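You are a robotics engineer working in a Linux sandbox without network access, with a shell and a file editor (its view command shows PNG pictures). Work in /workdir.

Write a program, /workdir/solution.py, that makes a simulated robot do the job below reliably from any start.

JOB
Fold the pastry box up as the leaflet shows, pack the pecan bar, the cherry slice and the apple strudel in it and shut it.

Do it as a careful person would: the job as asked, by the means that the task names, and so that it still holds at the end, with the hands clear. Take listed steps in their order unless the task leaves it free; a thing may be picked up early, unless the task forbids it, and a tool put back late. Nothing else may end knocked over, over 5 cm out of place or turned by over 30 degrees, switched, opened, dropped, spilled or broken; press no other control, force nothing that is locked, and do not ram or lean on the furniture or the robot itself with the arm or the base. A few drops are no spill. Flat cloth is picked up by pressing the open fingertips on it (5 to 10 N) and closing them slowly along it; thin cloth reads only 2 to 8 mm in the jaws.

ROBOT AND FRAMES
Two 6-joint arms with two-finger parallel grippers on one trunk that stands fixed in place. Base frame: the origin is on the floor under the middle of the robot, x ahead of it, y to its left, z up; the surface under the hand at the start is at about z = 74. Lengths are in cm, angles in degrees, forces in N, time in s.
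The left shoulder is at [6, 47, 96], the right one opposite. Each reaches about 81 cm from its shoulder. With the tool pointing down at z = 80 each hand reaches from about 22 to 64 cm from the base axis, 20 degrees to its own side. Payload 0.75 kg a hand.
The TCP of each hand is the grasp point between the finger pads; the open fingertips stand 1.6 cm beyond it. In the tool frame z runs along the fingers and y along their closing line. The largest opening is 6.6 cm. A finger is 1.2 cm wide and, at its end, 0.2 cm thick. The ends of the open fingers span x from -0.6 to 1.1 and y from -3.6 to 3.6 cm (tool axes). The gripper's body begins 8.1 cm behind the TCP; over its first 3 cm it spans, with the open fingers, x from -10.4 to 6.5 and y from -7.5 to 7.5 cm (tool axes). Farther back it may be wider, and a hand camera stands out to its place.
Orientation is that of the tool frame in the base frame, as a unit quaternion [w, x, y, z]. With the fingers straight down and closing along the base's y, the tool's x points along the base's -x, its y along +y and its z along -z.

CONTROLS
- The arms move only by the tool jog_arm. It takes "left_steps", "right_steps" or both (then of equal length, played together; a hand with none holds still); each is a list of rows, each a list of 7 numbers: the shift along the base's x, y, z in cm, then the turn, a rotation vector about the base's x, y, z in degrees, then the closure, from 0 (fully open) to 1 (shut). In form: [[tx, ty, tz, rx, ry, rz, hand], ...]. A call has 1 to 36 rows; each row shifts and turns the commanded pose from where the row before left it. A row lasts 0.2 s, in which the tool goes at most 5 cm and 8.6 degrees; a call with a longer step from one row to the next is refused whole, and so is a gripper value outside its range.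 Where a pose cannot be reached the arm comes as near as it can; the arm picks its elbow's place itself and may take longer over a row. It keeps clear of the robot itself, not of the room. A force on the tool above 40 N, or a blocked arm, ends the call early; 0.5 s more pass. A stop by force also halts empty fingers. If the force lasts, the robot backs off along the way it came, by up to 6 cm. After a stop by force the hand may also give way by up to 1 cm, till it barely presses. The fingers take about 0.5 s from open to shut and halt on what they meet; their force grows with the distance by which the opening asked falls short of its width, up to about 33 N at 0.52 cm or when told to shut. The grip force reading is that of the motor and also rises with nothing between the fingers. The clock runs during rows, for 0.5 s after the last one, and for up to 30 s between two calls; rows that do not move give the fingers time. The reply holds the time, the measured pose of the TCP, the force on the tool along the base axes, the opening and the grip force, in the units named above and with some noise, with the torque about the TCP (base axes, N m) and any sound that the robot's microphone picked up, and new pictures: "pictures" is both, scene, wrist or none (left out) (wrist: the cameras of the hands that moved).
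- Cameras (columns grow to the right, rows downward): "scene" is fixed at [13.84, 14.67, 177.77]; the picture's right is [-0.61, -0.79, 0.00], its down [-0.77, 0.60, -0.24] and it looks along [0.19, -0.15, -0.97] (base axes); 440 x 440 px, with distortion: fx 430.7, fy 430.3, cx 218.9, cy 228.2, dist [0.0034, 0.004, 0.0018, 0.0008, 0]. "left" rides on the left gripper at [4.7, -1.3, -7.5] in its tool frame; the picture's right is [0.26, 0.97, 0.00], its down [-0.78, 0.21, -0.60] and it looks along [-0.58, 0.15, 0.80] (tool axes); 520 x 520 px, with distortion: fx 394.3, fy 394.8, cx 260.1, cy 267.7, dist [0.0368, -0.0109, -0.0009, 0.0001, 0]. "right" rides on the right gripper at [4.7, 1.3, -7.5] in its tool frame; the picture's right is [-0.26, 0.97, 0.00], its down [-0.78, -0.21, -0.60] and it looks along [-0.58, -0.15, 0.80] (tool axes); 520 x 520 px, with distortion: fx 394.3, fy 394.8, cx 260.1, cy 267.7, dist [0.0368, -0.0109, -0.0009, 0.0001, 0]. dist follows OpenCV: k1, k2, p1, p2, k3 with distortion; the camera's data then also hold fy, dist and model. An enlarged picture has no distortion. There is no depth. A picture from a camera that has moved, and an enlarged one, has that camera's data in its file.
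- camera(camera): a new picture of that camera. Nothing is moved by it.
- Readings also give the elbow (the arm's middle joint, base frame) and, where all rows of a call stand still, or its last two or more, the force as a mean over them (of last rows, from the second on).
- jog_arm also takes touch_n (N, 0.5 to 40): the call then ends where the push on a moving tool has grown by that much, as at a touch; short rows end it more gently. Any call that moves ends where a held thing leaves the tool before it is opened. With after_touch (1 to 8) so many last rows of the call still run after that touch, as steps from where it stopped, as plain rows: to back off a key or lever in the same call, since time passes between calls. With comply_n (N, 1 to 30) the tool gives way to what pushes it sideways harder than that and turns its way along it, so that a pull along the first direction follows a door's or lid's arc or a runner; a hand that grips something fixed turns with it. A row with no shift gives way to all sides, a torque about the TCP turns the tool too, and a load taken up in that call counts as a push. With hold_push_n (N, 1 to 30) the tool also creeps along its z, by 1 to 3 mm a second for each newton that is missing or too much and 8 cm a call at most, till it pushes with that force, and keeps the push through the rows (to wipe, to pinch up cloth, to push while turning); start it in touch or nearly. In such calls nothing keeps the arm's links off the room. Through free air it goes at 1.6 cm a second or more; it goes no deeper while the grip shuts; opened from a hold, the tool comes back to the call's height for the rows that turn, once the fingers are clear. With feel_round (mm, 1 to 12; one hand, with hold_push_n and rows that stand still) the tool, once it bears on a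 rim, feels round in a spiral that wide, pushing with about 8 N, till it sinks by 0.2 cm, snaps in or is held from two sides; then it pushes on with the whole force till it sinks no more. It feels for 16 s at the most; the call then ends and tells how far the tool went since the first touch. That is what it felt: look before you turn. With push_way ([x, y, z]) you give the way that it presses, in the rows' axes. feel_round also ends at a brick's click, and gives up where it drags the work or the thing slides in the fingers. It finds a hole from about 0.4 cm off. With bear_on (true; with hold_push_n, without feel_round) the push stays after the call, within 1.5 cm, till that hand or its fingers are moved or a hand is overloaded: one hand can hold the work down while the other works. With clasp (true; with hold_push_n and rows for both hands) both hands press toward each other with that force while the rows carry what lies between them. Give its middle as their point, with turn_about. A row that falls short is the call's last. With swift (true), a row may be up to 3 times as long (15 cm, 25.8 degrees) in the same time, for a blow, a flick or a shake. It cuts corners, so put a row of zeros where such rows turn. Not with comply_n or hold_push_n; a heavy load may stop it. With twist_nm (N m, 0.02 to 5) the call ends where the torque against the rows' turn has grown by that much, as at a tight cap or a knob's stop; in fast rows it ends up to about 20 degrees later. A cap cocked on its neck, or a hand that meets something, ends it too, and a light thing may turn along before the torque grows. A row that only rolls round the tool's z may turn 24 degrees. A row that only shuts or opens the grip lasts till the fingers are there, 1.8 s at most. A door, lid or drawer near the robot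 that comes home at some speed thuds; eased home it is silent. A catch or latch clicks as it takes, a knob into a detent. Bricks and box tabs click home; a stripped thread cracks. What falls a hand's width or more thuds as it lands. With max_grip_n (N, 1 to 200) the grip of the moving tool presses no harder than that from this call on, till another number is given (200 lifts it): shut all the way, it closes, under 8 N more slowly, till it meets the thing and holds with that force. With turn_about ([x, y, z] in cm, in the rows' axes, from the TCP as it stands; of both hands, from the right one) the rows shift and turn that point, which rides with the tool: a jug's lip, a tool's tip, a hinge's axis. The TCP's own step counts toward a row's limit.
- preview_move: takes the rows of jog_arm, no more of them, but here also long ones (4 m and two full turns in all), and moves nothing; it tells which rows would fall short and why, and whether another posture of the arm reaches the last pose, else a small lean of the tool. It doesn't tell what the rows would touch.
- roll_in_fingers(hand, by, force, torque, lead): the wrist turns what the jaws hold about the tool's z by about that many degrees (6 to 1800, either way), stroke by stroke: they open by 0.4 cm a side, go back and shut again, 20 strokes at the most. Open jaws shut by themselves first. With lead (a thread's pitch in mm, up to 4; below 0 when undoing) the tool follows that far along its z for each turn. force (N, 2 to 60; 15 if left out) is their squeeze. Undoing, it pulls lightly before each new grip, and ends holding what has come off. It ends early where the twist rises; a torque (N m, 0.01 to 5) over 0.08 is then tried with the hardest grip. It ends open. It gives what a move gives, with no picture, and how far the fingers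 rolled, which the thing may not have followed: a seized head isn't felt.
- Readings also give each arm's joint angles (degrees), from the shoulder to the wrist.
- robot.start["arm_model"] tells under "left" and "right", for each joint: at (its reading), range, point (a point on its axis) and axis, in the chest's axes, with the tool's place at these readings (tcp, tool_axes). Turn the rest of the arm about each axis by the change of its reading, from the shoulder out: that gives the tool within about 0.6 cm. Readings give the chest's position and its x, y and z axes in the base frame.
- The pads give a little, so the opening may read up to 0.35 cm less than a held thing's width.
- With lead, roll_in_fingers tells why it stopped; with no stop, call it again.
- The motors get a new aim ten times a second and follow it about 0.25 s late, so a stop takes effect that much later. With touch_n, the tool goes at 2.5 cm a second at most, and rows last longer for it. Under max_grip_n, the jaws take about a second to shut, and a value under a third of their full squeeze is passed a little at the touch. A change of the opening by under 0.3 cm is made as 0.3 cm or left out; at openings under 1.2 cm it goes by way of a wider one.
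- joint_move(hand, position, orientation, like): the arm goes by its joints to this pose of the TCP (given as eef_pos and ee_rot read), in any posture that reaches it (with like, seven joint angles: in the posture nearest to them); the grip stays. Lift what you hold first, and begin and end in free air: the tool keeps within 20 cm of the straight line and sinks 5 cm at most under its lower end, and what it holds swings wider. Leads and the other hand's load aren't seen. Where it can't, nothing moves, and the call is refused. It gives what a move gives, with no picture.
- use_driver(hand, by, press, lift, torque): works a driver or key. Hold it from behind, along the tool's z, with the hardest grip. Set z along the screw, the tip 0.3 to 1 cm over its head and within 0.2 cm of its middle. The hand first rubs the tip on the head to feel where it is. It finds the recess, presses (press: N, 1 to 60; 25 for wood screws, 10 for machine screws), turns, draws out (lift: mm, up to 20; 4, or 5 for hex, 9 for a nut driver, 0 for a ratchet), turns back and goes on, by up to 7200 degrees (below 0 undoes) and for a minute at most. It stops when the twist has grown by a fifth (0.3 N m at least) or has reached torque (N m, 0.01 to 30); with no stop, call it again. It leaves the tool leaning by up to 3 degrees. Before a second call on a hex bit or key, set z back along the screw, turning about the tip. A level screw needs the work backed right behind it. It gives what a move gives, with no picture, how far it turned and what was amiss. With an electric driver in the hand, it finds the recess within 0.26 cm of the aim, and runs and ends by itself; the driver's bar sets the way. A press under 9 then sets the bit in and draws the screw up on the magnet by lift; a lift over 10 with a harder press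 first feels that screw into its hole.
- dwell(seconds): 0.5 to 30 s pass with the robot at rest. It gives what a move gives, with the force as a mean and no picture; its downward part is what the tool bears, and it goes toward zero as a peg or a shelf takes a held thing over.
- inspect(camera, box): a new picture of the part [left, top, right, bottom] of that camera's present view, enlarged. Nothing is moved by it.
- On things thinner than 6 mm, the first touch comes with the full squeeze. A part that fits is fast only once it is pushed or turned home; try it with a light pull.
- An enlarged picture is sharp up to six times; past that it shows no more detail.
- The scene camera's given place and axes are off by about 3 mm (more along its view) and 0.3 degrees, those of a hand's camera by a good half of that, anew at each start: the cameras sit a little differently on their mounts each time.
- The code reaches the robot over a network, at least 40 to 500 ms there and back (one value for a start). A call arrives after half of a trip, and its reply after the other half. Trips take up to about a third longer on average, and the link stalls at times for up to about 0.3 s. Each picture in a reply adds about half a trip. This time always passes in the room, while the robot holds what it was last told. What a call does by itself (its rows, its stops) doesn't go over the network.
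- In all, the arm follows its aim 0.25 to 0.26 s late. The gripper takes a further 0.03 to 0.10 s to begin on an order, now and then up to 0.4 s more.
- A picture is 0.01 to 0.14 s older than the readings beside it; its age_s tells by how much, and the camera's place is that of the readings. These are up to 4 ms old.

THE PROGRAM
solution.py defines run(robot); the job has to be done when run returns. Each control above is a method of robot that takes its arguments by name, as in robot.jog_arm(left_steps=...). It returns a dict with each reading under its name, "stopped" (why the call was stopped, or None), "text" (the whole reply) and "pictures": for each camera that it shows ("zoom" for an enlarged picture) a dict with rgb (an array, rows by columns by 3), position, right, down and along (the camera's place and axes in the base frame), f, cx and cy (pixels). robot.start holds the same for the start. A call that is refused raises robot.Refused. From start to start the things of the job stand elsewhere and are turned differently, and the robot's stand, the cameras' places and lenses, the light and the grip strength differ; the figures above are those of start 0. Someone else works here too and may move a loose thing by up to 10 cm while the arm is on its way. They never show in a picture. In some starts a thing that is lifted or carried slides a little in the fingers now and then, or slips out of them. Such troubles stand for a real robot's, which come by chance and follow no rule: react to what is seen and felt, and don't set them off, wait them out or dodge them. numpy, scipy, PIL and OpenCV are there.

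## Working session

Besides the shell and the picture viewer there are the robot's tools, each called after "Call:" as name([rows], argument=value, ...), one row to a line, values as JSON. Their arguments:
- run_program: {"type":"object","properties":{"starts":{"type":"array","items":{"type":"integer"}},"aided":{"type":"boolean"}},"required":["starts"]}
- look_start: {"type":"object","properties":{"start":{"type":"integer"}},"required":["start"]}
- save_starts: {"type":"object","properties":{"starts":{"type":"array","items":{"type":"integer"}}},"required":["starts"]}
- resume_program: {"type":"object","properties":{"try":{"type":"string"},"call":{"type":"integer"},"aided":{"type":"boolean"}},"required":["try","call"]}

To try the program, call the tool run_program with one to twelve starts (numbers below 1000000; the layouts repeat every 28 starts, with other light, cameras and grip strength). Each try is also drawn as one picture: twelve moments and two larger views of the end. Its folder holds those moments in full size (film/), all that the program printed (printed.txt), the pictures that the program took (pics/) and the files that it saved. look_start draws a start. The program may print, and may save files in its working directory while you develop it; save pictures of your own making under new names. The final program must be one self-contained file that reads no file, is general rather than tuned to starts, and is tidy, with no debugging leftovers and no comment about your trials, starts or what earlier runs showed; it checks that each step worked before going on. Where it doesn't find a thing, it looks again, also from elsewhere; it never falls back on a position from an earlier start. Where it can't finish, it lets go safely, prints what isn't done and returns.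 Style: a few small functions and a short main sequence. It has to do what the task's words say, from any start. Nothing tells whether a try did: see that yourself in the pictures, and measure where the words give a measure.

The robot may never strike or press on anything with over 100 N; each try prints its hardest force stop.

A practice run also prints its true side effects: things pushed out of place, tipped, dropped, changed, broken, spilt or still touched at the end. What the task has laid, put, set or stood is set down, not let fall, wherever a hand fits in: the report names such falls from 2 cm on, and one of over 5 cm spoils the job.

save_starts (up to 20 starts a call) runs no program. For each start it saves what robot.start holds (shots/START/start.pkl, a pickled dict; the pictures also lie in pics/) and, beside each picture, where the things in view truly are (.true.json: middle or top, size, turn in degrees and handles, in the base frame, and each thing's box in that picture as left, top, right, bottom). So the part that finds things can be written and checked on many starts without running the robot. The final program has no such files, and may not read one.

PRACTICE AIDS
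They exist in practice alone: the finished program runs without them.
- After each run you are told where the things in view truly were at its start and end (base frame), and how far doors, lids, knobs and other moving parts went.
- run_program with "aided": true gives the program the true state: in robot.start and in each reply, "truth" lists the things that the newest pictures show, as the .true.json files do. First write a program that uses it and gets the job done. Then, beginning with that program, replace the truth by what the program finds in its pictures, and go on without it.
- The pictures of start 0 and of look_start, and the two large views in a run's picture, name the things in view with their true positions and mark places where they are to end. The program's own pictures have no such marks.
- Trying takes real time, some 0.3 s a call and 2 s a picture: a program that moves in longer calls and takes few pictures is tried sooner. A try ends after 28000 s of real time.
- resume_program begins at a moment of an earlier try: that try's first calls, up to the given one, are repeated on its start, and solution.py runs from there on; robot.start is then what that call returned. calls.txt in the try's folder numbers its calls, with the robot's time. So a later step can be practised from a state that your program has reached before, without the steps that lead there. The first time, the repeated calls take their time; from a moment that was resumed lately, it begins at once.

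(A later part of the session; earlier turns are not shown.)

```bash
cd /workdir/dev; cat src/40_fold.py src/50_crease.py
```

```text
# ---------------------------------------------------------------- looking and travelling
SAFE = TABLE + 14
AHEAD, LEFT = np.eye(3)[:2]


def travel(arm, p, R, height=SAFE):
    """Up, across and down to the pose."""
    p0, R0 = arm.goal()
    if p0[2] < height - 1:
        arm.move(np.array([*p0[:2], height]), R0)
    arm.swing(np.array([*p[:2], max(p[2], height)]), R)
    if p[2] < height:
        arm.move(p, R)


def homeward(arm, point):
    return unit((SHOULDER[arm.hand] - point) * [1, 1, 0])


def leaning(arm, point, closing, toward, tilt):
    """Tool axes: leaning by tilt toward a direction, the hand's camera on the side of its shoulder."""
    R = frame(-UP * cosd(tilt) - toward * sind(tilt), closing)
    return R if np.cross(R[:, 1], -UP) @ homeward(arm, point) > 0 else R @ Rz(180)


def easiest(arm, choices, poses, ease=16, least=1):
    """The first choice whose poses are reached with ease, or else the one that comes nearest to that."""
    rooms = [min(ease, arm.leeway(*poses(choice))) for choice in choices]
    if max(rooms) < least:
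        raise Trouble(f'the {arm.hand} hand cannot reach')
    return choices[int(np.argmax(rooms))]


def posture(arm, points, closing, toward=None, least=0):
    """The most upright tool axes with which the fingertips reach all the points with ease."""
    toward = homeward(arm, points[0]) if toward is None else toward
    choices = [leaning(arm, points[0], closing, toward, tilt) for tilt in range(least, 50, 2)]
    return easiest(arm, choices, lambda R: [put(fingertip(), p + z * UP, R) for p in points for z in (0, 9)])


def overlook(point, heading, distance, lean=15):
    """A pose from which the hand's camera, turned toward heading, has the point in its clear middle."""
    R = Rz(heading) @ Ry(lean) @ frame(-UP, LEFT)
    p, R = put(np.array([4.7, 0, -7.5]) + distance * unit([-0.45, 0, 0.89]), point, R)
    return p + UP * max(0, TABLE + 11 - p[2]), R


def survey(arm, point, distance=30, veer=0):
    """Takes the open hand to where its camera has a good view of the point."""
    heading = atand(*-homeward(arm, point)[1::-1]) + veer
    views = [overlook(point, heading, distance, lean) for lean in range(15, -36, -3)]
    travel(arm, *easiest(arm, views, lambda pose: [pose], 15))
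    if arm.read('opening') < OPEN - 0.4:
        arm.set_opening(OPEN)


def park(arm):
    place = np.array([30, 34 if arm.hand == 'left' else -34, TABLE + 28])
    travel(arm, place, leaning(arm, place, LEFT, AHEAD, 0))


def find_blank(cell):
    arm = cell.left
    for place, heading in (((40, 20), -10), ((38, 22), -60), ((45, 10), 20)):
        travel(arm, *overlook([*place, TABLE], heading, 42))
        if cell.look(arm, reach=22, turn=60):
            return
    raise Trouble('the blank was not found')


def locate(cell, arm, maybe=()):
    """Updates the box from where the hand is. If it is not where it was, seeks it; then tells False."""
    cell.doubt(0.1, 0.2)
    if cell.look(arm, maybe):
        return True
    for veer in (0, -35, 35):
        survey(arm, cell.at(0, 3, 0), 38, veer)
        if cell.look(arm, maybe, reach=13, turn=32):
            return False
    raise Trouble('the box was lost from sight')


def inspect(cell, arm, x, y, distance=28, veer=0, maybe=()):
    """Looks at this part of the box."""
    for _ in range(3):
        survey(arm, cell.at(x, y, 2), distance, veer)
        if locate(cell, arm, maybe):
            return
    raise Trouble('the box cannot be made out')


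def see_pastry(cell, name, point, distance, least):
    point = np.array([*point[:2], TABLE + 1.6])
    survey(cell.right, point, distance)
    view = cell.right.view()
    if cell.wood is None:
        cell.wood = np.median(tints(view)[view.clear > 0], 0)
    return spot(view, cell.wood, name, point, distance / 2, least)


def find_pastry(cell, name, near=None):
    """Its middle and turn, seen from right above: first near the given place, then all over the table."""
    wide = [(place, 44) for place in ((43, -24), (36, -12), (53, -16), (35, -36), (53, -35), cell.box.p)]
    for least in (0.62, 0.52):
        for point, distance in wide if near is None else [(near, 28)] + wide:
            found = see_pastry(cell, name, point, distance, least)
            if found and (distance > 28 or np.linalg.norm(found[0][:2] - point[:2]) > 4):
                found = see_pastry(cell, name, found[0], 28, least)
            if found:
                return found
    raise Trouble(f'the {name} was not found')


# ---------------------------------------------------------------- moving and holding the box
def press_on(arm, point, R, force):
    """Sets the shut fingertips on the point and pushes down."""
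    travel(arm, *put(fingertip(), point + 8 * UP, R), height=TABLE + 11)
    arm.set_opening(0.2, max_grip_n=SQUEEZE)
    arm.move(*put(fingertip(), point + UP, R), step=1.5)
    arm.settle(0.25)
    arm.move(*put(fingertip(), point, R), step=0.4)
    arm.push(-force * UP)


def lift_off(arm, height=9):
    arm.push(np.zeros(3))
    p, R = arm.goal()
    arm.move(p + height * UP, R, step=1.5)


def clear_of_tray(cell, front, places):
    """The first of the places (x, y, yaw) at which the box, reaching this far to its front, is off the tray."""
    middle, turn = cell.tray
    tray = middle + np.array([(a, b, 0) for a in range(-12, 13) for b in range(-8, 9)]) @ Rz(turn).T
    for x, y, yaw in places:
        X, Y, _ = ((tray - [x, y, 0]) @ Rz(yaw)).T
        if not ((np.abs(X) < 13) & (Y > -front)).any():
            break
    return Box([x, y, TABLE], Rz(yaw), cell.box.angles)


def slide(cell, shift):
    """Drags the flat blank with a fingertip."""
    arm, start = cell.left, cell.at(0, 8, THICK) + 2 * unit(shift)
    R = posture(arm, [start, start + shift], LEFT)
    press_on(arm, start, R, 10)
    arm.move(*put(fingertip(), start + shift, R), step=0.8, load=-10 * UP + 3 * unit(shift))
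    lift_off(arm)
    cell.box.p += shift
    cell.doubt(1.5, 6)


def carry(cell, goal):
    """Takes the box by its left side and slides it to the goal."""
    arm, box, held = cell.left, cell.box, [-11.2, 3, THICK / 2]
    start, end = box.point(held, 'left'), goal.bent({'left': 88}).point(held, 'left')
    turn = goal.R @ box.R.T
    choices = [leaning(arm, start, box.R[:, 0], box.R[:, 1], tilt) for tilt in range(0, 44, 2)]
    R = easiest(arm, choices, lambda R: [put(fingertip(), point + z * UP, S) for z in (0, 9)
                                         for point, S in ((start, R), (end, turn @ R))])
    travel(arm, *put(fingertip(), start + 8 * UP, R))
    opening = 4 if box.angles['top'] < 78 else 3
    arm.follow([(*put(fingertip(), start + 3 * UP, R), opening), put(fingertip(), start, R)], step=1)
    arm.set_opening(0, 3, max_grip_n=15)
    arm.move(*put(fingertip(), start + 0.4 * UP, R))
    arm.move(*put(fingertip(), end + 0.3 * UP, turn @ R), step=1, turn=2.5, rest=1)
    p, S = arm.goal()
    arm.set_opening(opening)
    lift_off(arm)
    box.R = S @ R.T @ box.R
    box.p += (p + S @ fingertip() - box.bent({'left': 88}).point(held, 'left')) * [1, 1, 0]
    cell.doubt(1, 3, left=2)


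def place_box(cell, goal, look_at=0):
    for _ in range(4):
        if np.linalg.norm(cell.box.p - goal.p) < 1.2 and abs(cell.box.yaw() - goal.yaw()) < 4:
            return
        carry(cell, goal)
        inspect(cell, cell.left, 0, look_at, 30)
    raise Trouble('the box does not come to where it is needed')


def pin(cell, holder):
    """Holds the base down, from the hand's own end of the box. Gives the place, in the box's frame."""
    s = 1 if holder.hand == 'left' else -1
    point = cell.at(0, 6 * s, THICK)
    toward = unit(s * cell.box.R[:, 1] + homeward(holder, point))
    press_on(holder, point, posture(holder, [point], cell.box.R[:, 0], toward, 28), 22)
    return cell.in_box_frame(point)


def hold(cell, holder, arm, y):
    """One hand holds the base down; the other then looks at its work."""
    for _ in range(3):
        place = pin(cell, holder)
        inspect(cell, arm, 0, y)
        if np.linalg.norm(holder.tip() - place) < 2.5:
            return
        lift_off(holder)
    raise Trouble('the box cannot be held down')


# ---------------------------------------------------------------- creasing a panel that lies on the table
PRESS, SQUEEZE, ROCK = 24.0, 11.0, 44.0
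# For each go at a crease: the outer fingertip's gap over the table (degrees) and its bite on a flat panel's edge (N).
GOES = ((0.35, 16), (0.35, 20), (0.35, 22), (0.1, 20), (0.6, 21), (0.2, 23)) * 2


def rest_angle(peak):
    """Where a crease springs back to after it was bent this far."""
    return 0.62 * max(0, peak - 12)


class Pinch:
    """One fingertip stands on the card inside a crease; the other takes the panel's edge and,
    as the hand rocks inward and shuts, carries it up and over."""

    def __init__(self, cell, arm, name, along, width):
        self.cell, self.arm, self.name, self.along, self.width = cell, arm, name, along, width
        self.aim()
        self.side = max((1, -1), key=self.room)

    def aim(self):
        parent, point, axis, _ = PANELS['top' if self.name == 'inner' else self.name]
        box = self.cell.box
        self.angle = angle = box.angles[self.name]
        self.out = box.R @ np.cross(UP, [*axis, 0])
        self.inset = min(OPEN - 0.45 - self.width * cosd(max(0, angle - 8)) - angle / 150, 0.85 * self.width)
        self.anchor = box.point([*(point + np.abs(axis) * self.along), THICK], parent) - self.inset * self.out

    def room(self, side):
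        self.side = side
        return self.arm.leeway(self.pose(0, OPEN, 6), self.lookout(),
                               *[self.pose(tilt, opening) for tilt in np.linspace(0, ROCK, 9) for opening in (1, OPEN)])

    def pose(self, tilt, opening, lift=0.0):
        R = rv(tilt * np.cross(self.out, UP)) @ frame(-UP, self.side * self.out)
        return put(fingertip(-self.side, opening), self.anchor + lift * UP, R)

    def lookout(self):
        """A pose from which the camera sees the panel and the card inside it."""
        p, R = self.pose(15, OPEN, 11)
        return p - 5 * self.out, R

    def opening_for(self, angle, tilt):
        """The opening at which the outer finger has the panel at this angle."""
        r = np.linspace(0, self.width, 200)
        u = r * cosd(angle) + THICK / 2 * sind(angle) + self.inset
        z = r * sind(angle) - THICK / 2 * (cosd(angle) + 1)
        across, up = u * cosd(tilt) + z * sind(tilt), z * cosd(tilt) - u * sind(tilt)
        return (across - 0.05 * up)[up >= 0].max(initial=0.4)

    def planted(self):
        p, R = self.arm.pose()
        return p + R @ fingertip(-self.side, self.arm.read('opening'))

    def rock(self, tilt, opening, asked, squeeze=SQUEEZE, rest=2):
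        """Turns about the planted fingertip, keeping up its push. Gives the new opening, or 0 after a stop."""
        through = self.arm.follow([(*self.pose(tilt, opening), asked)], turn=2, rest=rest,
                                  load=self.arm.firmer(PRESS), max_grip_n=squeeze)
        return self.arm.read('opening') * through

    def plant(self, gap):
        """Stands the inner fingertip on the card, the outer one off the table by gap degrees. Gives the tilt."""
        arm, tilt, axis = self.arm, 1.0, np.cross(self.out, UP)
        arm.wake()
        arm.follow([self.pose(tilt, OPEN, 6), self.pose(tilt, OPEN, 0.8)], step=1.6)
        arm.settle()
        arm.move(*self.pose(tilt, OPEN), step=0.4)
        arm.push(-PRESS * UP)
        on_one = arm.read('torque') @ axis
        while self.angle < 22 and tilt > -7:
            tilt -= 0.7
            arm.move(*self.pose(tilt, OPEN), rest=1)
            if arm.read('torque') @ axis > on_one + 0.8:
                tilt += gap
                break
        arm.move(*self.pose(tilt, OPEN), rest=2, load=-PRESS * (UP + 0.25 * self.out))
        return tilt

    def pry(self, tilt, bite):
        """Bites the edge of a low panel and rocks till it slips. Gives the tilt and the angle reached."""
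        level, reached, squeeze = tilt, 0, bite if self.angle < 3.5 else SQUEEZE
        opening = self.rock(tilt, 6.1, 4.0, min(squeeze, 16), rest=5)
        while tilt < ROCK - 5 and opening > 4.4:
            reached = self.angle + (tilt - level + 3) * 6.1 / self.width
            tilt += 6
            opening = self.rock(tilt, opening - 0.1, 4.0, squeeze, rest=1)
        return tilt, reached

    def close(self, tilt, peak):
        """Shuts the fingers on a raised panel, rocking inward. Gives the tilt and the angle reached."""
        opening = asked = self.arm.read('opening')
        for _ in range(24):
            goal = self.opening_for(92 + (peak - 92) * tilt / ROCK, tilt)
            if opening > asked + 0.25 or opening < goal + 0.2:
                if tilt >= ROCK:
                    break
                tilt = min(ROCK, tilt + 7)
                goal = self.opening_for(92 + (peak - 92) * tilt / ROCK, tilt)
            asked = max(goal - 0.1, opening - 0.7)
            NOTE.append(f'a{tilt:.0f} ask{asked:.1f} goal{goal:.1f}')  #dev
            opening = self.rock(tilt, opening - 0.2, asked)
            if not opening:
                return tilt, (self.angle + peak) / 2
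        return tilt, peak

    def fold(self, peak, gap, bite):
        """Gives the angle at which the panel should stay. The tip leaves the card upright, or it may take it along."""
        arm, tilt = self.arm, self.plant(gap)
        first = self.planted()
        tilt, reached = self.pry(tilt, bite) if self.angle < 30 else (tilt, 0)
        if self.angle > 12 and not reached and not arm.guessed:
            tilt, reached = self.close(tilt, peak)
        arm.grip = 1 - arm.read('opening') / OPEN
        push = -UP * (4 if arm.guessed else 0.6 * PRESS)
        arm.follow([(*self.pose(tilt, OPEN), OPEN)], step=0.3, rest=2, load=push)
        arm.move(*self.pose(8, OPEN), turn=5, rest=1, load=0.55 * push)
        self.cell.box.p += (self.planted() - first) * [1, 1, 0]
        arm.push(np.zeros(3))
        arm.move(*self.pose(8, OPEN, 6))
        return max(self.angle, rest_angle(reached))


def crease(cell, name, along, width, peak, enough):
    """The left hand folds a panel over, as often as it takes till it stays at enough degrees."""
    arm = cell.left
    for gap, bite in GOES:
        if cell.box.angles[name] >= enough:
            return
        pinch = Pinch(cell, arm, name, along, width)
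        travel(arm, *pinch.lookout(), height=TABLE + 11)
        if arm.grip:
            arm.set_opening(OPEN, 1)
        if not locate(cell, arm):
            continue
        pinch.aim()
        angle = pinch.fold(peak, gap, bite)
        log('   expect', name, round(angle))  #dev
        cell.doubt(0.8, 2.5)
        cell.expect(name, angle, 8 + angle / 6)
        inspect(cell, arm, *cell.in_box_frame(pinch.anchor - 3 * pinch.out)[:2], 30, maybe=[{name: pinch.angle}])
        if angle > 60:
            peak = min(180, peak + np.clip((enough + 2 - cell.box.angles[name]) / 0.62, 0, 8))
    raise Trouble(f'the {name} panel does not stay up')
```

```bash
cd /workdir/dev; cat src/60_walls.py src/25_pastry.py src/90_dev.py; cat b.sh s.sh lk.sh mall.py mtest.py ed.py
```

```text
# ---------------------------------------------------------------- the ears and the front wall
def fold_ear(cell, arm, name):
    """One finger sweeps the ear half way in; the other then pinches it flat against the side."""
    sx, sy = np.sign(PANELS[name][3][0])
    out, end = sx * cell.box.R[:, 0], sy * cell.box.R[:, 1]
    corner = cell.at(8.4 * sx, 8.6 * sy, 0)

    def poses(R, stations):
        return [(*put(fingertip(), corner + (inner + outer) / 2 * out + beyond * end + z * UP, R), outer - inner)
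                for inner, outer, beyond, z in stations]
    sweep = [(x - 5.6, x, y, 1.2) for x, y in ((3, 3.7), (0.3, 3.7), (-1.4, 3.7), (-2.6, 2.9), (-3.4, 1.4), (-3.5, -0.6))]
    change = [(-8.8, -3.2, 4.2, 1.6), (-1.7, 3.9, 5.4, 2)]
    pinch = [(-1.7, 3.4, 2.6, 2), (-2.7, 2.4, 0.6, 2), (-2.7, 2.4, -1.2, 2), (-2.4, 1.1, -2.8, 2), (-0.6, 0.6, -2.8, 2)]
    choices = [rv(-aside * cell.box.R[:, 1]) @ leaning(arm, corner, out, end, tilt)
               for aside in (0, 4, 8, 12) for tilt in range(26, 44, 2)]
    R = easiest(arm, choices, lambda R: poses(R, sweep + change + pinch), 10)
    p = poses(R, sweep)[0][0]
    travel(arm, p + 6 * UP, R, height=TABLE + 9)
    arm.set_opening(5.6, 0, max_grip_n=SQUEEZE)
    arm.move(p + UP, R, step=1.5)
    arm.settle(0.25)
    arm.follow(poses(R, sweep), step=0.8, rest=1)
    arm.follow(poses(R, change), step=1.5)
    arm.follow(poses(R, pinch[:3]), step=0.8)
    arm.follow(poses(R, pinch[3:]), step=0.25)
    arm.set_opening(0, 4)
    log('felt', name, arm.read('opening'))  #dev
    arm.follow(poses(R, [(-3, 1.4, -2.8, 2)]), step=0.25, rest=1)
    arm.follow(poses(R, [(-3.2, 2.4, 3, 2), (-3.2, 2.4, 4, 8)]), step=1.2)
    cell.expect(name, 92, 12)
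    cell.doubt(0.3, 1.5, **{PANELS[name][0]: 3})


def fold_ears(cell, arm, holder, end):
    """Folds both ears at one end in. The holder stays on the base."""
    y = 9 if end == 'back' else -9
    hold(cell, holder, arm, y)
    for name in (f'left {end} ear', f'right {end} ear'):
        for _ in range(3):
            if cell.box.angles[name] < 78:
                fold_ear(cell, arm, name)
                inspect(cell, arm, 0, y, maybe=[{name: 10}, {name: 50}])
        if cell.box.angles[name] < 78:
            raise Trouble(f'the {name} does not stay in')


# Angles of the front, its top and its inner wall; the hand's tilt; Y of the finger behind the wall.
LIFT = ((20, 11, 50, 32, -19), (45, 10, 48, 30, -17), (66, 9, 46, 30, -14), (77, 12, 60, 30, -11))
ROLL = ((60, 5, 22, 30, -16), (76, 6, 26, 30, -13), (84, 8, 38, 30, -11.3), (84, 10, 58, 30, -10.5),
        (83, 12, 84, 30, -10.1), (84, 22, 112, 25, -9.5), (88, 38, 124, 13, -9.2), (90, 58, 116, 4, -9.2))


def roll_poses(arm, box, stages):
    """Two poses that bring the leading finger to the inner wall, then those that roll the wall over."""
    X, Y, _ = box.R.T
    if box.angles['front'] < 20:
        low = box.point([3, -18.4, 0], 'inner') * [1, 1, 0] + (TABLE + 0.7) * UP
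        stations = [(low + ahead * Y + up * UP, 33, 0.3) for ahead, up in ((-1.3, 6), (-1.3, 0), (-0.3, 0), (1.1, 1.3))]
    else:
        stations = [(box.point([3, -17.6, -off], 'inner') + up * UP, 30, 5) for off, up in ((2.5, 4), (1.5, 0))]
    for front, top, inner, tilt, behind in stages:
        tip = box.bent({'front': front, 'top': top, 'inner': inner}).point([3, -17.6, 0], 'inner')
        stations.append((tip, tilt, np.clip(((tip - box.p) @ Y - behind) / cosd(tilt), 0.3, 6)))

    def poses(upright):
        lead = fingertip(np.sign(upright[:, 1] @ Y), 1) * [0, 1, 0]
        return [(*put(fingertip() + opening * lead, tip, rv(tilt * X) @ upright), opening)
                for tip, tilt, opening in stations]
    return poses(easiest(arm, [leaning(arm, box.p, Y, -X, aside) for aside in range(0, 28, 2)], poses, 8))


def reach_front(arm, above, near):
    travel(arm, *above[:2], height=TABLE + 11)
    arm.set_opening(above[2], 1, max_grip_n=200)
    arm.follow([near], step=1)
    arm.settle(0.2)


def lift_front(cell):
    """Bends the front up by its inner wall, so that it stays about half way."""
    arm = cell.right
    if not cell.left.load.any():
        hold(cell, cell.left, arm, -9)
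    for _ in range(3):
        above, low, touching, lifting, *rising = roll_poses(arm, cell.box, LIFT)
        reach_front(arm, above, low)
        arm.follow([touching], step=0.5)
        arm.follow([lifting], step=0.5, load=3 * cell.box.R[:, 1])
        arm.follow(rising, step=0.5, turn=2)
        arm.follow([rising[1], (rising[1][0] + 2 * UP - 4 * cell.box.R[:, 1], rising[1][1])], step=1, load=np.zeros(3))
        flat = dict(cell.box.angles)
        for name, angle, spread in (('front', 42, 10), ('top', 6, 5), ('inner', 35, 10)):
            cell.expect(name, angle, spread)
        cell.doubt(0.3, 1.5)
        inspect(cell, arm, 0, -11, 28, 25, maybe=[flat])
        if cell.box.angles['front'] >= 20:
            return
    raise Trouble('the front wall does not come up')


def roll_front(arm, poses):
    """Rolls the inner wall over the ears and pinches the double wall. Tells whether that came together."""
    above, near, *rising, flat, sloping, steep, upright = poses
    reach_front(arm, above, near)
    arm.follow(rising, step=0.5, turn=2)
    way = -UP - 0.2 * arm.cell.box.R[:, 1]
    arm.follow([flat], step=0.3, load=10 * way)
    for force in np.minimum(30, np.arange(16, 66, 2)):
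        if not 3.3 < arm.tip()[2] < 5.8 or not arm.follow([flat], rest=6, load=force * way):
            break
    if arm.tip()[2] > 3.5:
        return False
    arm.follow([sloping], step=0.3, turn=2, load=-8 * UP)
    arm.follow([steep, upright], step=0.3, turn=2, load=-8 * UP)
    arm.set_opening(0, 4)
    return 0.5 < arm.read('opening') < 1.3


def press_ridge(arm, point, R, force):
    """Pushes on the wall's top, ever harder, till it clicks. Tells whether the fingertips stayed on it."""
    clicks = arm.cell.clicks
    arm.move(*put(fingertip(), point + 1.2 * UP, R), step=1, rest=1)
    arm.settle()
    arm.move(*put(fingertip(), point, R), step=0.3)
    for felt in (10, 18, 24, 27, 29, *[force] * 4):
        stayed = arm.move(*arm.goal(), rest=5, load=arm.firmer(felt)) and arm.tip()[2] > 4.45
        if arm.cell.clicks > clicks or not stayed:
            break
    lift_off(arm, 2.5)
    return stayed


def tab_axes(cell, aside, tilt):
    """Tool axes that lean over the left side, between the robot's body and the right hand."""
    toward = cell.box.R @ [-sind(aside), cosd(aside), 0]
    return frame(-UP * cosd(tilt) - toward * sind(tilt), -toward)


def press_tabs(cell):
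    """The left hand presses the wall's top till the tabs click into their slots."""
    arm, holder, Y, clicks = cell.left, cell.right, cell.box.R[:, 1], cell.clicks
    ridge = cell.at(-6.2, holder.tip()[1] + 0.25, 5.1)
    choices = [tab_axes(cell, *lean) for lean in ((74, 41), (74, 38), (74, 35), (74, 32), (66, 36), (60, 33), (74, 44))]
    lift_off(arm, 7)
    arm.swing(*put(fingertip(), ridge + 2 * UP - 9 * choices[-1][:, 2], choices[-1]))
    R = min(choices, key=lambda R: arm.shortfall([put(fingertip(), ridge + z * UP, R) for z in (1.5, 0)], -46 * UP))
    for squeeze in (8, 2):
        if holder.read('grip_force') > 12:
            holder.set_opening(0, 3, max_grip_n=squeeze)
    for inward in (0, -0.3, 0.3, 0, -0.6, 0.6):
        if cell.clicks == clicks:
            press_ridge(arm, ridge + inward * Y, R, 31)
    arm.move(*put(fingertip(), ridge + 4 * UP - 9 * R[:, 2], R))
    return cell.clicks > clicks


def press_home(cell):
    """The right hand lets the locked wall go and presses its top flat, the fingertips turned across it."""
    arm, ridge = cell.right, cell.at(3, cell.right.tip()[1] + 0.3, 5.1)
    arm.push(np.zeros(3))
    arm.set_opening(3)
    lift_off(arm, 7)
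    park(cell.left)
    R = easiest(arm, [arm.goal()[1] @ Rz(turn) for turn in (90, -90)], lambda R: [put(fingertip(), ridge, R)])
    arm.swing(*put(fingertip(), ridge + 3 * UP, R))
    arm.set_opening(0.2, max_grip_n=SQUEEZE)
    for inward in (0, -0.3, 0.3):
        if press_ridge(arm, ridge + inward * cell.box.R[:, 1], R, 32):
            return


def lock_front(cell):
    """Rolls the front wall over the ears and locks its tabs."""
    arm = cell.right
    for _ in range(3):
        hold(cell, cell.left, arm, -9)
        poses = roll_poses(arm, cell.box, ROLL)
        if roll_front(arm, poses) and press_tabs(cell):
            cell.mark('clicked')  #dev
            cell.doubt(0.6, 2)
            for name in ('front', 'top', 'inner', 'left', 'right', 'left front ear', 'right front ear'):
                cell.expect(name, 89, 1)
            return press_home(cell)
        if not cell.left.load.any():
            pin(cell, cell.left)
        arm.follow(poses[-4:1:-1], step=0.5, turn=3, load=np.zeros(3), max_grip_n=200)
        lift_off(arm, 6)
        lift_off(cell.left)
        park(cell.left)
        cell.doubt(0.6, 2, left=4, right=4)
        for name, angle in (('front', 50), ('top', 25), ('inner', 65)):
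            cell.expect(name, angle, 15)
        inspect(cell, arm, 0, -9, 28, 25, maybe=[{'front': 88, 'top': 30, 'inner': 110}])
    raise Trouble('the tabs of the front wall do not lock')
# ---------------------------------------------------------------- the pastries and how they are seen
PASTRIES = {'pecan bar': 2.4, 'cherry slice': 2.3, 'apple strudel': 2.8}
GRID = 0.25


def ramp(x, low, high):
    return np.clip((x - low) / (high - low), 0, 1)


def relief(image):
    return image - cv2.GaussianBlur(image, (0, 0), 2)


def tints(view):
    """Redness, yellowness and brightness of each pixel."""
    r, g, b = cv2.split(np.log(cv2.GaussianBlur(np.float32(view.rgb), (0, 0), 0.8) + 8))
    return np.dstack([r - g, g - b, g])


def stencil(yaw, margin):
    """A pastry's outline, grown by a margin, with its short axis along yaw."""
    ticks = np.arange(-28, 29) * GRID
    across, along = np.abs(np.dstack(np.meshgrid(ticks, ticks, indexing='ij')) @ Rz(yaw)[:2, :2]).transpose(2, 0, 1)
    return np.float32(ramp(np.minimum(1.95 - across, 5 - along) + margin, -GRID / 2, GRID / 2))


def spot(view, wood, name, centre, reach, least):
    """The middle of a pastry and the turn of its short axis, if it is seen within reach of centre.

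    Its colours are judged against those of the table's wood."""
    ticks = np.arange(-reach - 7, reach + 7, GRID)
    points = centre + np.dstack([*np.meshgrid(ticks, ticks, indexing='ij'), np.zeros((len(ticks),) * 2)])
    u, v = np.float32(view.pixels(points)).transpose(2, 0, 1)
    red, yellow, light = cv2.split(cv2.remap(tints(view) - wood, u, v, cv2.INTER_LINEAR))
    clear = np.float32(cv2.remap(view.clear, u, v, cv2.INTER_NEAREST))
    lattice = clear * ramp(relief(light), 0.03, 0.1) * ramp(-relief(red), 0, 0.04) \
        * ramp(relief(yellow), -0.02, 0.02) * ramp(red + yellow, -0.05, 0.05)
    glaze = ramp(red - 0.6 * yellow, 0.05, 0.12)
    dough = ramp(yellow - red, 0.08, 0.18) * ramp(yellow, 0, 0.08) * ramp(red, -0.3, -0.2)
    like = clear * {'pecan bar': glaze, 'cherry slice': np.maximum(glaze, lattice), 'apple strudel': dough}[name]
    found = []
    for yaw in range(0, 180, 2):
        body = stencil(yaw, 0)
        ring, core = stencil(yaw, 0.8) - body, stencil(yaw, -0.6)
        score = cv2.filter2D(like, -1, body / body.sum() - 0.6 * ring / ring.sum())
        score += 0.4 * cv2.filter2D(1 - clear, -1, body / body.sum())
        latticed = ramp(cv2.filter2D(lattice, -1, core / core.sum()), 0.06, 0.17)
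        score -= 0.5 * (1 - latticed if name == 'cherry slice' else latticed)
        i = np.unravel_index(score.argmax(), score.shape)
        found.append((score[i], points[i], yaw))
    score, middle, yaw = max(found, key=lambda f: f[0])
    log('   spot', name, round(float(score), 2), middle[:2], yaw, HOOK.pastry(name, view, middle, yaw))  #dev
    return (middle, yaw) if score > least else None


TN={'front':'front wall','top':'wall top','inner':'inner wall','back':'back wall','lid':'lid','flap':'lid flap','left':'left side','right':'right side','left wing':'left lid wing','right wing':'right lid wing'}
SHORT={n:''.join(w[0] for w in n.split()).upper() if ' ' in n else n for n in NAMES}
def take_truth(s):
    for t in s.reply.get('truth') or []: s.truth[t['name'].replace('pastry box ','')]=t
def true_angles(s): return {n:s.truth[TN.get(n,n)]['now'] for n in CREASES if TN.get(n,n) in s.truth}
LAST={}
def moved(t,every):
    now=np.array([*t['centre'][:2],t['yaw']/3])
    if not every and np.abs(now-LAST.get('@',0)).max()<0.45: return ''
    LAST['@']=now; return f" @{t['centre'][0]},{t['centre'][1]},{t['yaw']:.0f}"
def state(s,every=False):
    try: return state0(s,every)
    finally: LAST.update(true_angles(s))
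def state0(s,every):
    t=s.truth.get('pastry box')
    return (' '.join(f'{SHORT[n]}={a:.1f}' for n,a in true_angles(s).items() if abs(a)>2.5 and (every or abs(a-LAST.get(n,0))>0.25))+moved(t,every)+(f" z{t['centre'][2]} tilt{t['tilt']}" if t['tilt'] or t['centre'][2]>74.25 else '')) if t else ''
def trace(s,arm,force=False):
    r=s.reply; extra=[l[:160] for l in r['text'].split('\n') if not any(l.startswith(k) for k in ('stops so','time_s','left_','right_','chest','left joints','right joints','pictures','truth'))]
    if s.verbose or force or extra or r['stopped']:
        (p,R),(p0,R0)=arm.pose(),arm.goal(); B=s.box.R
        v=lambda a,n:','.join(f'{x:.{n}f}' for x in a)
        log(f"{s.calls}{arm.hand[0]}",v(B.T@(p+R@fingertip()-s.box.p),1),'e'+v(B.T@(p-p0),1),'F'+v(B.T@arm.read('contact_force'),0),*(['M'+v(B.T@arm.read('torque'),1),'r'+v(B.T@rvec(R@R0.T),1)] if s.verbose>1 else []),f"w{arm.read('opening'):.2f}/{arm.read('grip_force'):.0f}",NOTE.pop() if NOTE else '',state(s),(r['stopped'] or '')[:90],*extra)
NOTE=[]
def compare(s,tag):
    ta=true_angles(s); t=s.truth.get('pastry box'); yaw=atand(s.box.R[1,0],s.box.R[0,0])
    log(f'{s.calls:3d}  ',tag,('err '+str(np.array([*(s.box.p[:2]-t['centre'][:2]),yaw-t['yaw']]).round(1))) if t else f'box {s.box.p[:2]} {yaw:.1f}',' '.join(f"{SHORT[n]}={a:.0f}±{s.spread(n):.0f}"+(f'({ta[n]:.0f})' if n in ta else '') for n,a in s.box.angles.items() if n!='base' and (s.spread(n)>1.5 or abs(a-ta.get(n,0))>1.5)))
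def overlay(v,box,col=(0,0,255)):
    im=v.rgb.copy(); uv=v.linearised(box,box.p)[0]
    for (x,y) in uv: cv2.circle(im,(int(x*4+.5),int(y*4+.5)),4,col,-1,cv2.LINE_AA,2)
    return im
def shot(s,view,box,quality):
    n=len(s.shots); s.shots.append(s.calls)
    cv2.imwrite(f'fit_{s.calls:04d}.jpg',overlay(view,box)[...,::-1])
def snapshot(s):
    d={k:v for k,v in s.__dict__.items() if k not in('robot','reply','left','right','box')}
    d['box']=(s.box.p,s.box.R,s.box.angles)
    for h in('left','right'): d[h]={k:v for k,v in getattr(s,h).__dict__.items() if k!='cell'}
    return d
def mark(s,name):
    log(f'==== {name} call {s.calls} t={s.reply["time_s"]}',state(s,True)); pickle.dump(snapshot(s),open(f'ck_{name}.pkl','wb'))
SNAPS={}
REPLIES={}
def snap(s):
    SNAPS[s.calls]=pickle.dumps(snapshot(s))
    REPLIES[s.calls]={**{k:v for k,v in s.reply.items() if k not in ('pictures','text','arm_model')},'sent':{h:getattr(s,h).sent for h in ('left','right')}}
def restore(s,d):
    s.box=Box(*d.pop('box'))
    for h in('left','right'): getattr(s,h).__dict__.update(d.pop(h))
    s.__dict__.update(d); s.take_truth()
def zoom(s,P=None,half=14):
    p=s.reply['pictures'].get('scene') if 0 else getattr(s,'scene_cam',None)
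    if p is None:
        p=s.call('camera',camera='scene')['pictures']['scene']; p=s.scene_cam={k:v for k,v in p.items() if k!='rgb'}
    P=s.at(0,0,2) if P is None else P
    Q=(P-p['position'])@np.column_stack([p['right'],p['down'],p['along']]); u=p['f']*Q[:2]/Q[2]+[p['cx'],p['cy']]
    w=half*p['f']/Q[2]; u=np.clip(u,w,440-w)
    r=s.call('inspect',camera='scene',box=[int(x) for x in (u[0]-w,u[1]-w,u[0]+w,u[1]+w)])
    cv2.imwrite(f'fit_{s.calls:04d}.jpg',r['pictures']['zoom']['rgb'][...,::-1])
for f in (snap,take_truth,trace,compare,shot,mark,zoom): setattr(Cell,f.__name__,f)
class HOOK:
    cell=None
    def pastry(name,view,middle,yaw):
        t=HOOK.cell.truth.get(name); im=view.rgb.copy()
        cv2.polylines(im,[np.int32(view.pixels(middle+np.array([(1.95,5,0),(1.95,-5,0),(-1.95,-5,0),(-1.95,5,0)])@Rz(yaw).T))],True,(0,0,255))
        cv2.imwrite(f'fit_{HOOK.cell.calls:04d}.jpg',im[...,::-1])
        return t and f"err {(middle-t['centre'])[:2].round(1)} {(yaw-t['yaw']+90)%180-90:.0f} z{t['centre'][2]} tilt{t['tilt']}"
def run(robot):
    cell=HOOK.cell=Cell(robot)
    if 'RESUME' in globals():
        import base64; restore(cell,pickle.loads(base64.b64decode(RESUME)))
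    try: main(cell)
    except Exception: log(traceback.format_exc()[-900:])
    pickle.dump(SNAPS,open('snaps.pkl','wb')); pickle.dump(REPLIES,open('replies.pkl','wb'))
    log('==== end call',cell.calls,'t',cell.reply['time_s'],state(cell,True))
def Rx(a): return rv([a,0,0])
#!/bin/bash
# b.sh main.py [run checkpoint]: dev build
cd /workdir/dev; cat src/[1-7]*.py src/90_dev.py $1 > /workdir/solution.py
if [ -n "$2" ]; then python3 - "$2" "$3" >> /workdir/solution.py <<'P'
import sys,glob,base64,pickle
k=sys.argv[2]
f=sorted(glob.glob(f'/workdir/runs/{sys.argv[1]}*/'+('snaps.pkl' if k.isdigit() else f'ck_{k}.pkl')),key=len)[0]; b=open(f,'rb').read()
if k.isdigit(): b=pickle.loads(b)[int(k)]
print(f'RESUME={base64.b64encode(b)!r}'); print(f.split('/')[-2],'call',pickle.loads(b)['calls'],file=sys.stderr)
P
fi
python3 -m py_compile /workdir/solution.py
#!/bin/bash
# s.sh n [pattern]: summary of the last n runs
for d in $(ls -d /workdir/runs/* | tail -${1:-1}); do echo "## $(basename $d) $(grep -c FAILED $d/log.txt) failed looks"; grep -E "${2:-====|Trouble|Error}" $d/log.txt | cut -c1-${W:-200} | sed 's/==== //' | tail -n ${N:-12}; done
#!/bin/bash
# lk.sh run from: the looks of a run from a mark on, in short
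awk "/==== $2/,/${3:-XXXX}/" /workdir/runs/$1/log.txt | grep -vE '^ *[0-9]+[lr] ' | grep -E "look|expect|felt|spot" | sed -E 's/\[[-0-9, ]*\] step \[[^]]*\]//; s/(top|inner)=[-0-9]+±[0-9]+\([0-9]+\) ?//g; s/look[0-9]+ //' | cut -c1-130 | paste -sd' ' | sed 's/   expect/\nexp/g; s/  */ /g'
def main(cell):
    cell.verbose=1
    for i,(step,_,creases) in enumerate(STEPS):
        if i<getattr(cell,'stage',0): continue
        trouble=attempt(cell,step,creases)
        if trouble: log('==== GAVE UP',trouble); break
        cell.stage=i+1; cell.mark(step.__name__)
    cell.call('dwell',seconds=10); cell.call('camera',camera='scene')
def main(cell):
    cell.verbose=1
    extra=int(cell.robot.start['left_eef_pos'][0]*100)%3==0
    for i,(step,_,creases) in enumerate(STEPS):
        if step is shut_box and extra:
            park(cell.right); inspect(cell,cell.left,0,0); cell.mark('extra')
            place_box(cell,Box(cell.box.p+[4,2,0],Rz(-4)@cell.box.R,cell.box.angles),10); cell.mark('displaced')
        trouble=attempt(cell,step,creases)
        if trouble: log('==== GAVE UP',trouble); break
        cell.stage=i+1; cell.mark(step.__name__)
    cell.call('dwell',seconds=10); cell.call('camera',camera='scene')
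def sub(f,a,b):
    f='/workdir/dev/src/'+[x for x in __import__('os').listdir('/workdir/dev/src') if x.startswith(str(f))][0]
    s=open(f).read(); assert s.count(a)==1,(f,a,s.count(a)); open(f,'w').write(s.replace(a,b))
def cut(f,a,b,new):
    f='/workdir/dev/src/'+[x for x in __import__('os').listdir('/workdir/dev/src') if x.startswith(str(f))][0]
    s=open(f).read(); assert s.count(a)==1,(f,a,s.count(a)); i=s.index(a); j=s.index(b,i) if b else len(s); open(f,'w').write(s[:i]+new+s[j:])
```

```bash
cd /workdir; ls -d runs/097_*; cat dev/src/10_geo.py | sed -n 1,123p; for r in runs/097_*; do echo "## $r"; awk '/==== pack_pastries/,0' $r/log.txt | grep -E '^[0-9]+r ' | awk '{print}' | grep -E ' w(0\.[0-9]+|1\.[0-9]+)/' | cut -c1-120 | tail -n 9 | head -n 9; done | head -130
```

```text
runs/097_start29
runs/097_start32
runs/097_start35
runs/097_start40
runs/097_start45
runs/097_start47
runs/097_start49
runs/097_start50
runs/097_start51
runs/097_start53
runs/097_start54
runs/097_start55
"""Folds the pastry box, packs the three pastries in it and shuts it.

Lengths are in cm and angles in degrees. The box's own frame has its origin under the middle of
the base, X across the box, Y toward the lid and Z up.
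"""
import contextlib
import copy
import re

import cv2
import numpy as np
from scipy.spatial.transform import Rotation
import pickle, time, traceback  #dev
np.set_printoptions(precision=2, suppress=True, linewidth=200)  #dev
LOG = open('log.txt', 'w')  #dev
def log(*a): print(*a, file=LOG, flush=True)  #dev

TABLE = 74.0
UP = np.array([0.0, 0.0, 1.0])


class Trouble(Exception):
    """A step did not work."""


# ---------------------------------------------------------------- geometry and the arms' joints
def rv(v):
    angle = np.linalg.norm(v) * np.pi / 180
    if angle < 1e-12:
        return np.eye(3)
    x, y, z = unit(v)
    cross = np.array([[0, -z, y], [z, 0, -x], [-y, x, 0]])
    return np.eye(3) + np.sin(angle) * cross + (1 - np.cos(angle)) * cross @ cross


def rvec(R):
    return Rotation.from_matrix(R).as_rotvec(degrees=True)


def Ry(a):
    return rv([0, a, 0])


def Rz(a):
    return rv([0, 0, a])


def sind(a):
    return np.sin(np.radians(a))


def cosd(a):
    return np.cos(np.radians(a))


def atand(y, x):
    return np.degrees(np.arctan2(y, x))


def unit(v):
    return np.asarray(v, float) / np.linalg.norm(v)


def frame(z, y):
    """The tool's axes with the fingers along z and the closing line as near to y as can be."""
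    z = unit(z)
    y = unit(y - z * (z @ y))
    return np.column_stack([np.cross(y, z), y, z])


SHOULDER = {'left': np.array([6, 47, 96.0]), 'right': np.array([6, -47, 96.0])}
SENSE = {'left': np.array([-1, 1, 1, -1, 1, -1]), 'right': np.ones(6)}
UPPER_ARM, CRANK, FOREARM, WRIST = np.hypot(30, 6), atand(6, 30), 30.0, 20.0
LIMITS = np.array([[-175, 175], [-104, 70], [CRANK + 6, 178], [-175, 175], [4, 126], [-175, 175]])


def chain(hand, q):
    """Elbow, wrist, TCP and tool axes at these joint angles."""
    q = q * SENSE[hand]
    elbow = SHOULDER[hand] + UPPER_ARM * (Rz(q[0]) @ Ry(q[1] + CRANK))[:, 2]
    forearm = Rz(q[0]) @ Ry(q[1] + q[2])
    wrist = elbow + FOREARM * forearm[:, 2]
    R = forearm @ Rz(q[3]) @ Ry(q[4]) @ Rz(q[5])
    return elbow, wrist, wrist + WRIST * R[:, 2], R


def fk(hand, q):
    return chain(hand, q)[2:]


def ik(hand, p, R):
    """Joint angles for a pose; beyond reach, those of the stretched arm."""
    d = p - WRIST * R[:, 2] - SHOULDER[hand]
    bend = np.degrees(np.arccos(np.clip((d @ d - UPPER_ARM ** 2 - FOREARM ** 2) / (2 * UPPER_ARM * FOREARM), -1, 1)))
    lean = atand(np.hypot(d[0], d[1]), d[2]) - atand(FOREARM * sind(bend), UPPER_ARM + FOREARM * cosd(bend))
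    swing = atand(d[1], d[0])
    W = (Rz(swing) @ Ry(lean + bend)).T @ R
    return SENSE[hand] * [swing, lean - CRANK, bend + CRANK, atand(W[1, 2], W[0, 2]),
                          atand(np.hypot(W[0, 2], W[1, 2]), W[2, 2]), atand(W[2, 1], -W[2, 0])]


def leeway(q):
    """Degrees to the nearest joint limit, an almost straight elbow counting for less; below 0 is out of reach."""
    return min((q - LIMITS[:, 0]).min(), (LIMITS[:, 1] - q).min(), ((q[2] - CRANK) ** 2 - 36) / 60)


def jacobian(hand, q):
    """Turn and shift of the tool for one degree of each joint."""
    p, R = fk(hand, q)
    moved = [fk(hand, q + 0.01 * e) for e in np.eye(6)]
    return 100 * np.array([[*rvec(R2 @ R.T), *(p2 - p)] for p2, R2 in moved]).T


def fingertip(side=0, opening=0.0):
    """The inner edge of a fingertip (side 1 or -1), or the point between both, in the tool frame."""
    return np.array([0.42, side * opening / 2, 1.6])


def put(point, place, R):
    """The pose, with axes R, that has the given point of the tool at the given place."""
    return np.asarray(place, float) - R @ point, R


## runs/097_start29
987r 0.0,-8.5,12.6 e-0.0,-0.0,-0.4 F-3,-0,2 w0.21/0   
988r -0.0,-8.6,5.9 e-0.0,-0.1,-0.1 F-2,-1,4 w0.21/0   
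989r -0.1,-8.6,4.9 e-0.1,-0.1,-0.1 F-5,-3,3 w0.21/0   
990r -0.1,-8.6,4.8 e-0.1,-0.1,-0.2 F-6,-3,20 w0.02/0   
1007r -0.0,-8.4,5.1 e-0.0,-0.3,-0.4 F-0,-2,15 w0.99/0  lid=72.2 
1009r 0.1,-8.4,5.1 e0.1,-0.4,-0.3 F-4,-3,0 w1.18/0  flap=97.8 RBE=99.1 
1010r 0.1,-16.0,13.0 e0.1,0.0,-0.4 F11,3,-4 w1.22/0  flap=95.6 LW=87.2 RBE=98.4 
1014r -20.7,-36.2,26.3 e-0.1,0.3,-0.1 F7,2,2 w1.22/0   
1023r -8.7,-8.2,24.7 e-0.2,0.2,-0.4 F-9,-8,-4 w1.22/0   
## runs/097_start32
814r -0.1,-8.6,12.8 e-0.1,-0.1,-0.2 F-4,-2,2 w0.24/0   
815r 0.1,-8.5,6.2 e0.1,-0.0,0.2 F1,1,2 w0.24/0   
816r 0.0,-8.6,5.1 e0.0,-0.1,0.1 F-1,-2,2 w0.24/0   
817r 0.1,-8.6,5.0 e0.1,-0.1,-0.0 F-3,-3,21 w0.06/0   
846r 0.1,-8.3,5.3 e0.1,-0.2,-0.2 F-3,-4,16 w1.06/0  lid=73.1 flap=96.5 
848r 0.2,-8.2,5.4 e0.2,-0.1,-0.0 F2,0,1 w1.22/0  flap=101.6 
849r 0.2,-16.1,13.2 e0.2,-0.0,-0.3 F8,6,-4 w1.25/0  flap=95.5 LW=87.3 
853r -13.5,-40.2,26.4 e0.0,-0.1,-0.0 F7,2,2 w1.25/0   
858r -7.2,-11.0,24.3 e0.3,-0.1,-0.0 F-8,-10,-5 w1.25/0   
## runs/097_start35
## runs/097_start40
970r 0.0,-8.6,12.7 e0.0,-0.1,-0.3 F1,1,-3 w0.20/0   
971r 0.2,-8.4,6.1 e0.1,0.1,0.1 F1,1,3 w0.20/0   
972r 0.1,-8.5,5.0 e0.1,-0.0,0.1 F-1,-1,2 w0.20/0   
973r 0.1,-8.5,4.9 e0.1,0.0,-0.1 F1,-0,18 w0.01/0  front=90.0 
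988r 0.0,-8.1,5.3 e0.0,-0.0,-0.2 F-5,-6,18 w0.99/0  flap=99.5 
990r 0.0,-8.1,5.3 e0.0,-0.0,-0.1 F-1,-5,1 w1.11/0  flap=108.6 
991r 0.1,-15.9,13.3 e0.0,0.2,-0.1 F7,8,-4 w1.16/0  front=89.4 lid=82.7 flap=94.9 LW=87.3 RFE=89.6 
995r -6.2,-44.5,26.1 e-0.3,0.3,-0.3 F5,3,0 w1.16/0   
1000r -6.0,-11.8,24.0 e-0.4,0.1,-0.4 F-6,-16,-5 w1.16/0   
## runs/097_start45
879r -0.1,-8.8,5.7 e-0.1,-0.3,-0.2 F-3,-3,3 w0.20/0   
880r 0.2,-8.4,6.1 e0.1,0.1,0.1 F-5,-4,3 w0.20/0   
881r 0.2,-8.3,5.2 e0.2,0.2,0.2 F-5,-6,5 w0.20/0   
882r 0.3,-8.2,5.1 e0.2,0.3,0.0 F-2,-3,17 w0.02/0  front=90.5 LFE=90.2 RFE=90.9 
910r 0.2,-7.9,5.4 e0.2,0.1,-0.0 F2,0,14 w1.03/0  front=89.5 top=87.6 inner=91.5 lid=71.8 flap=105.3 LFE=89.6 RFE=89.8 RB
912r 0.2,-7.9,5.5 e0.2,0.1,0.0 F0,-1,0 w1.04/0  flap=122.6 
913r 0.4,-15.9,13.3 e0.4,0.1,-0.2 F6,5,-4 w1.21/0  lid=82.6 flap=95.2 LW=87.3 RBE=98.5 
917r -11.2,-38.0,26.7 e0.0,0.2,0.3 F6,2,2 w1.21/0  LW=87.6 
922r -6.4,-8.7,25.5 e-0.4,0.2,-0.1 F-7,-11,-5 w1.21/0   
## runs/097_start47
860r 0.1,-9.0,5.5 e0.1,-0.5,-0.5 F-5,-7,3 w0.21/0   
861r -0.0,-8.5,5.9 e-0.0,0.0,-0.1 F-4,-6,3 w0.21/0   
862r 0.0,-8.5,5.1 e0.0,0.0,0.0 F-2,-6,4 w0.21/0   
863r 0.1,-8.4,4.9 e0.0,0.1,-0.2 F-5,-7,19 w0.03/0  front=90.6 LFE=90.1 RFE=90.9 
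889r 0.1,-8.1,5.2 e0.1,0.0,-0.2 F-4,-8,19 w1.04/0  front=89.4 lid=73.6 flap=102.6 LFE=89.6 RFE=89.6 
891r 0.1,-7.9,5.3 e0.1,0.1,-0.1 F-4,-6,4 w1.14/0  front=90.4 flap=119.3 RFE=90.2 
892r 0.2,-15.9,13.3 e0.3,0.2,-0.1 F5,7,-4 w1.22/0  front=89.3 lid=83.3 flap=94.9 LW=87.4 RFE=89.6 
896r -2.7,-45.6,26.5 e-0.0,0.1,0.1 F1,0,-5 w1.22/0   
901r -4.8,-13.4,23.6 e0.0,0.1,-0.0 F-4,-14,-5 w1.22/0   
## runs/097_start49
789r 0.1,-8.7,5.9 e0.1,-0.2,-0.1 F-7,-5,3 w0.31/0   
790r -0.0,-8.5,6.0 e-0.0,-0.0,-0.0 F-6,-5,3 w0.31/0   
791r -0.1,-8.4,4.9 e-0.1,0.1,-0.1 F-5,-5,3 w0.31/0   
792r -0.0,-8.4,4.7 e-0.0,0.1,-0.3 F-5,-4,18 w0.14/0   
822r -0.0,-8.2,5.1 e-0.0,-0.1,-0.3 F-5,-2,14 w1.09/0  front=89.4 lid=75.0 flap=105.1 LFE=89.6 RFE=89.6 RBE=100.4 
824r -0.1,-8.2,5.1 e-0.0,-0.1,-0.3 F-7,-6,1 w1.12/0  front=89.8 flap=121.1 
825r 0.1,-15.9,13.3 e0.1,0.1,-0.2 F7,4,-6 w1.22/0  front=89.3 lid=83.4 flap=94.9 LW=87.3 RBE=98.4 
829r -11.7,-36.6,26.2 e0.0,0.2,-0.2 F6,3,1 w1.22/0   
838r -6.5,-8.7,25.4 e-0.4,0.2,-0.3 F-8,-11,-5 w1.22/0   
## runs/097_start50
920r 0.0,-8.5,6.5 e-0.0,0.0,0.5 F2,1,4 w0.25/0   
921r -0.1,-8.6,5.8 e-0.1,-0.1,-0.2 F-7,-5,2 w0.25/0   
922r -0.1,-8.6,4.8 e-0.1,-0.1,-0.2 F-6,-5,4 w0.25/0   
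923r -0.0,-8.6,4.7 e-0.0,-0.1,-0.3 F-4,-4,21 w0.00/0  front=90.1 LFE=90.4 RFE=90.4 
956r 0.1,-8.4,4.9 e0.1,-0.3,-0.5 F-2,-1,15 w0.95/0  front=89.3 flap=91.9 RBE=98.7 
958r 0.1,-8.3,5.1 e0.1,-0.2,-0.3 F-0,-1,-0 w1.18/0  flap=100.2 RBE=96.0 
959r 0.0,-16.1,13.0 e0.0,-0.0,-0.5 F8,6,-3 w1.20/0  flap=95.6 LW=87.3 RBE=95.7 
963r -11.8,-38.1,26.1 e-0.0,0.0,-0.3 F7,3,1 w1.20/0   
968r -6.8,-10.0,24.6 e-0.0,-0.1,-0.4 F-8,-10,-4 w1.20/0   
## runs/097_start51
941r 0.2,-8.6,5.9 e0.2,-0.1,-0.1 F1,1,3 w0.18/0   
942r 0.2,-8.6,5.1 e0.2,-0.1,0.1 F-1,-1,6 w0.18/0   
943r 0.2,-8.6,4.9 e0.2,-0.1,-0.1 F1,-1,20 w0.00/0  front=90.2 RFE=90.4 
968r 0.2,-8.5,5.0 e0.2,-0.1,-0.0 F-0,-2,7 w0.15/0  front=89.8 LFE=89.6 RFE=90.0 RW=77.1 
969r 0.1,-8.2,5.5 e0.1,0.3,0.5 F-2,-1,8 w1.55/0  front=89.4 back=88.9 RFE=89.6 RW=75.6 
970r 0.0,-12.0,8.0 e0.0,0.0,-0.5 F8,7,-6 w1.63/0  RW=75.2 
971r 0.1,-12.1,12.5 e0.1,-0.1,-0.4 F-1,1,-6 w1.63/0   
972r -13.5,-39.4,26.1 e-0.2,0.2,-0.3 F6,4,0 w1.63/0  LBE=93.5 
975r -13.5,-39.4,26.1 e-0.3,0.2,-0.3 F5,3,-0 w1.63/0   
## runs/097_start53
918r 0.5,-8.6,13.0 e0.5,-0.1,0.0 F-4,-2,2 w0.15/0   
919r 0.1,-8.6,6.0 e0.1,-0.1,-0.0 F0,-0,4 w0.15/0   
920r 0.1,-8.6,5.1 e0.1,-0.1,0.1 F0,-2,5 w0.15/0   
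921r 0.2,-8.7,5.0 e0.2,-0.2,0.0 F-1,-2,21 w0.00/0   
948r 0.2,-8.4,5.3 e0.2,-0.3,-0.1 F-4,-4,15 w1.02/0  flap=97.3 RBE=97.8 
950r 0.2,-8.4,5.4 e0.2,-0.3,-0.1 F-6,-6,2 w1.11/0  flap=99.4 
951r 0.3,-16.3,13.1 e0.3,-0.2,-0.3 F7,5,-4 w1.20/0  flap=94.7 LW=87.3 
955r -10.9,-38.0,26.1 e0.1,0.0,-0.2 F5,4,2 w1.20/0   
960r -6.1,-8.7,25.4 e-0.1,0.2,-0.2 F-7,-11,-4 w1.20/0   
## runs/097_start54
833r 0.0,-8.6,5.5 e0.0,-0.1,-0.5 F8,5,-7 w0.20/0   
834r -0.1,-8.5,6.0 e-0.1,0.0,0.0 F8,7,-6 w0.20/0   
835r -0.1,-8.5,5.3 e-0.1,-0.0,0.3 F-1,-2,3 w0.20/0   
836r -0.1,-8.7,4.9 e-0.1,-0.2,-0.1 F1,2,14 w0.02/0   
870r -0.2,-8.5,5.2 e-0.2,-0.4,-0.2 F-3,-4,13 w1.02/0  lid=69.3 flap=92.5 
874r -0.0,-8.3,5.4 e-0.0,-0.3,0.0 F-3,-3,-2 w1.15/0  front=89.3 lid=81.0 flap=112.8 LFE=89.6 RFE=89.6 RBE=93.9 
875r -0.1,-16.3,13.6 e-0.1,-0.2,0.2 F8,4,-5 w1.20/0  back=90.7 lid=81.3 flap=95.5 LW=87.3 
879r -12.1,-36.4,26.4 e-0.3,-0.1,-0.0 F7,3,2 w1.20/0   
888r -6.4,-9.0,25.7 e-0.4,-0.1,0.0 F-9,-12,-5 w1.20/0   
## runs/097_start55
967r 0.1,-8.6,6.3 e0.1,-0.1,0.3 F2,1,3 w0.06/0   
968r -0.1,-8.5,5.9 e-0.1,-0.0,-0.2 F-6,-6,3 w0.06/0   
969r 0.0,-8.5,5.0 e-0.0,-0.0,-0.0 F-4,-4,4 w0.06/0   
970r -0.0,-8.6,4.7 e-0.0,-0.1,-0.3 F-4,-4,16 w0.00/0   
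984r 0.0,-8.2,5.1 e0.0,-0.1,-0.4 F-0,2,9 w1.01/0  back=90.2 lid=74.6 flap=100.3 
986r 0.0,-8.2,5.1 e0.0,-0.1,-0.3 F1,0,-2 w1.10/0  flap=106.3 
987r 0.0,-16.1,13.2 e0.0,-0.1,-0.2 F8,5,-4 w1.16/0  flap=95.5 
991r -10.9,-37.8,26.2 e-0.0,-0.1,-0.2 F6,3,1 w1.16/0   
996r -6.5,-10.2,24.7 e0.1,-0.3,-0.4 F-7,-11,-4 w1.16/0   
```

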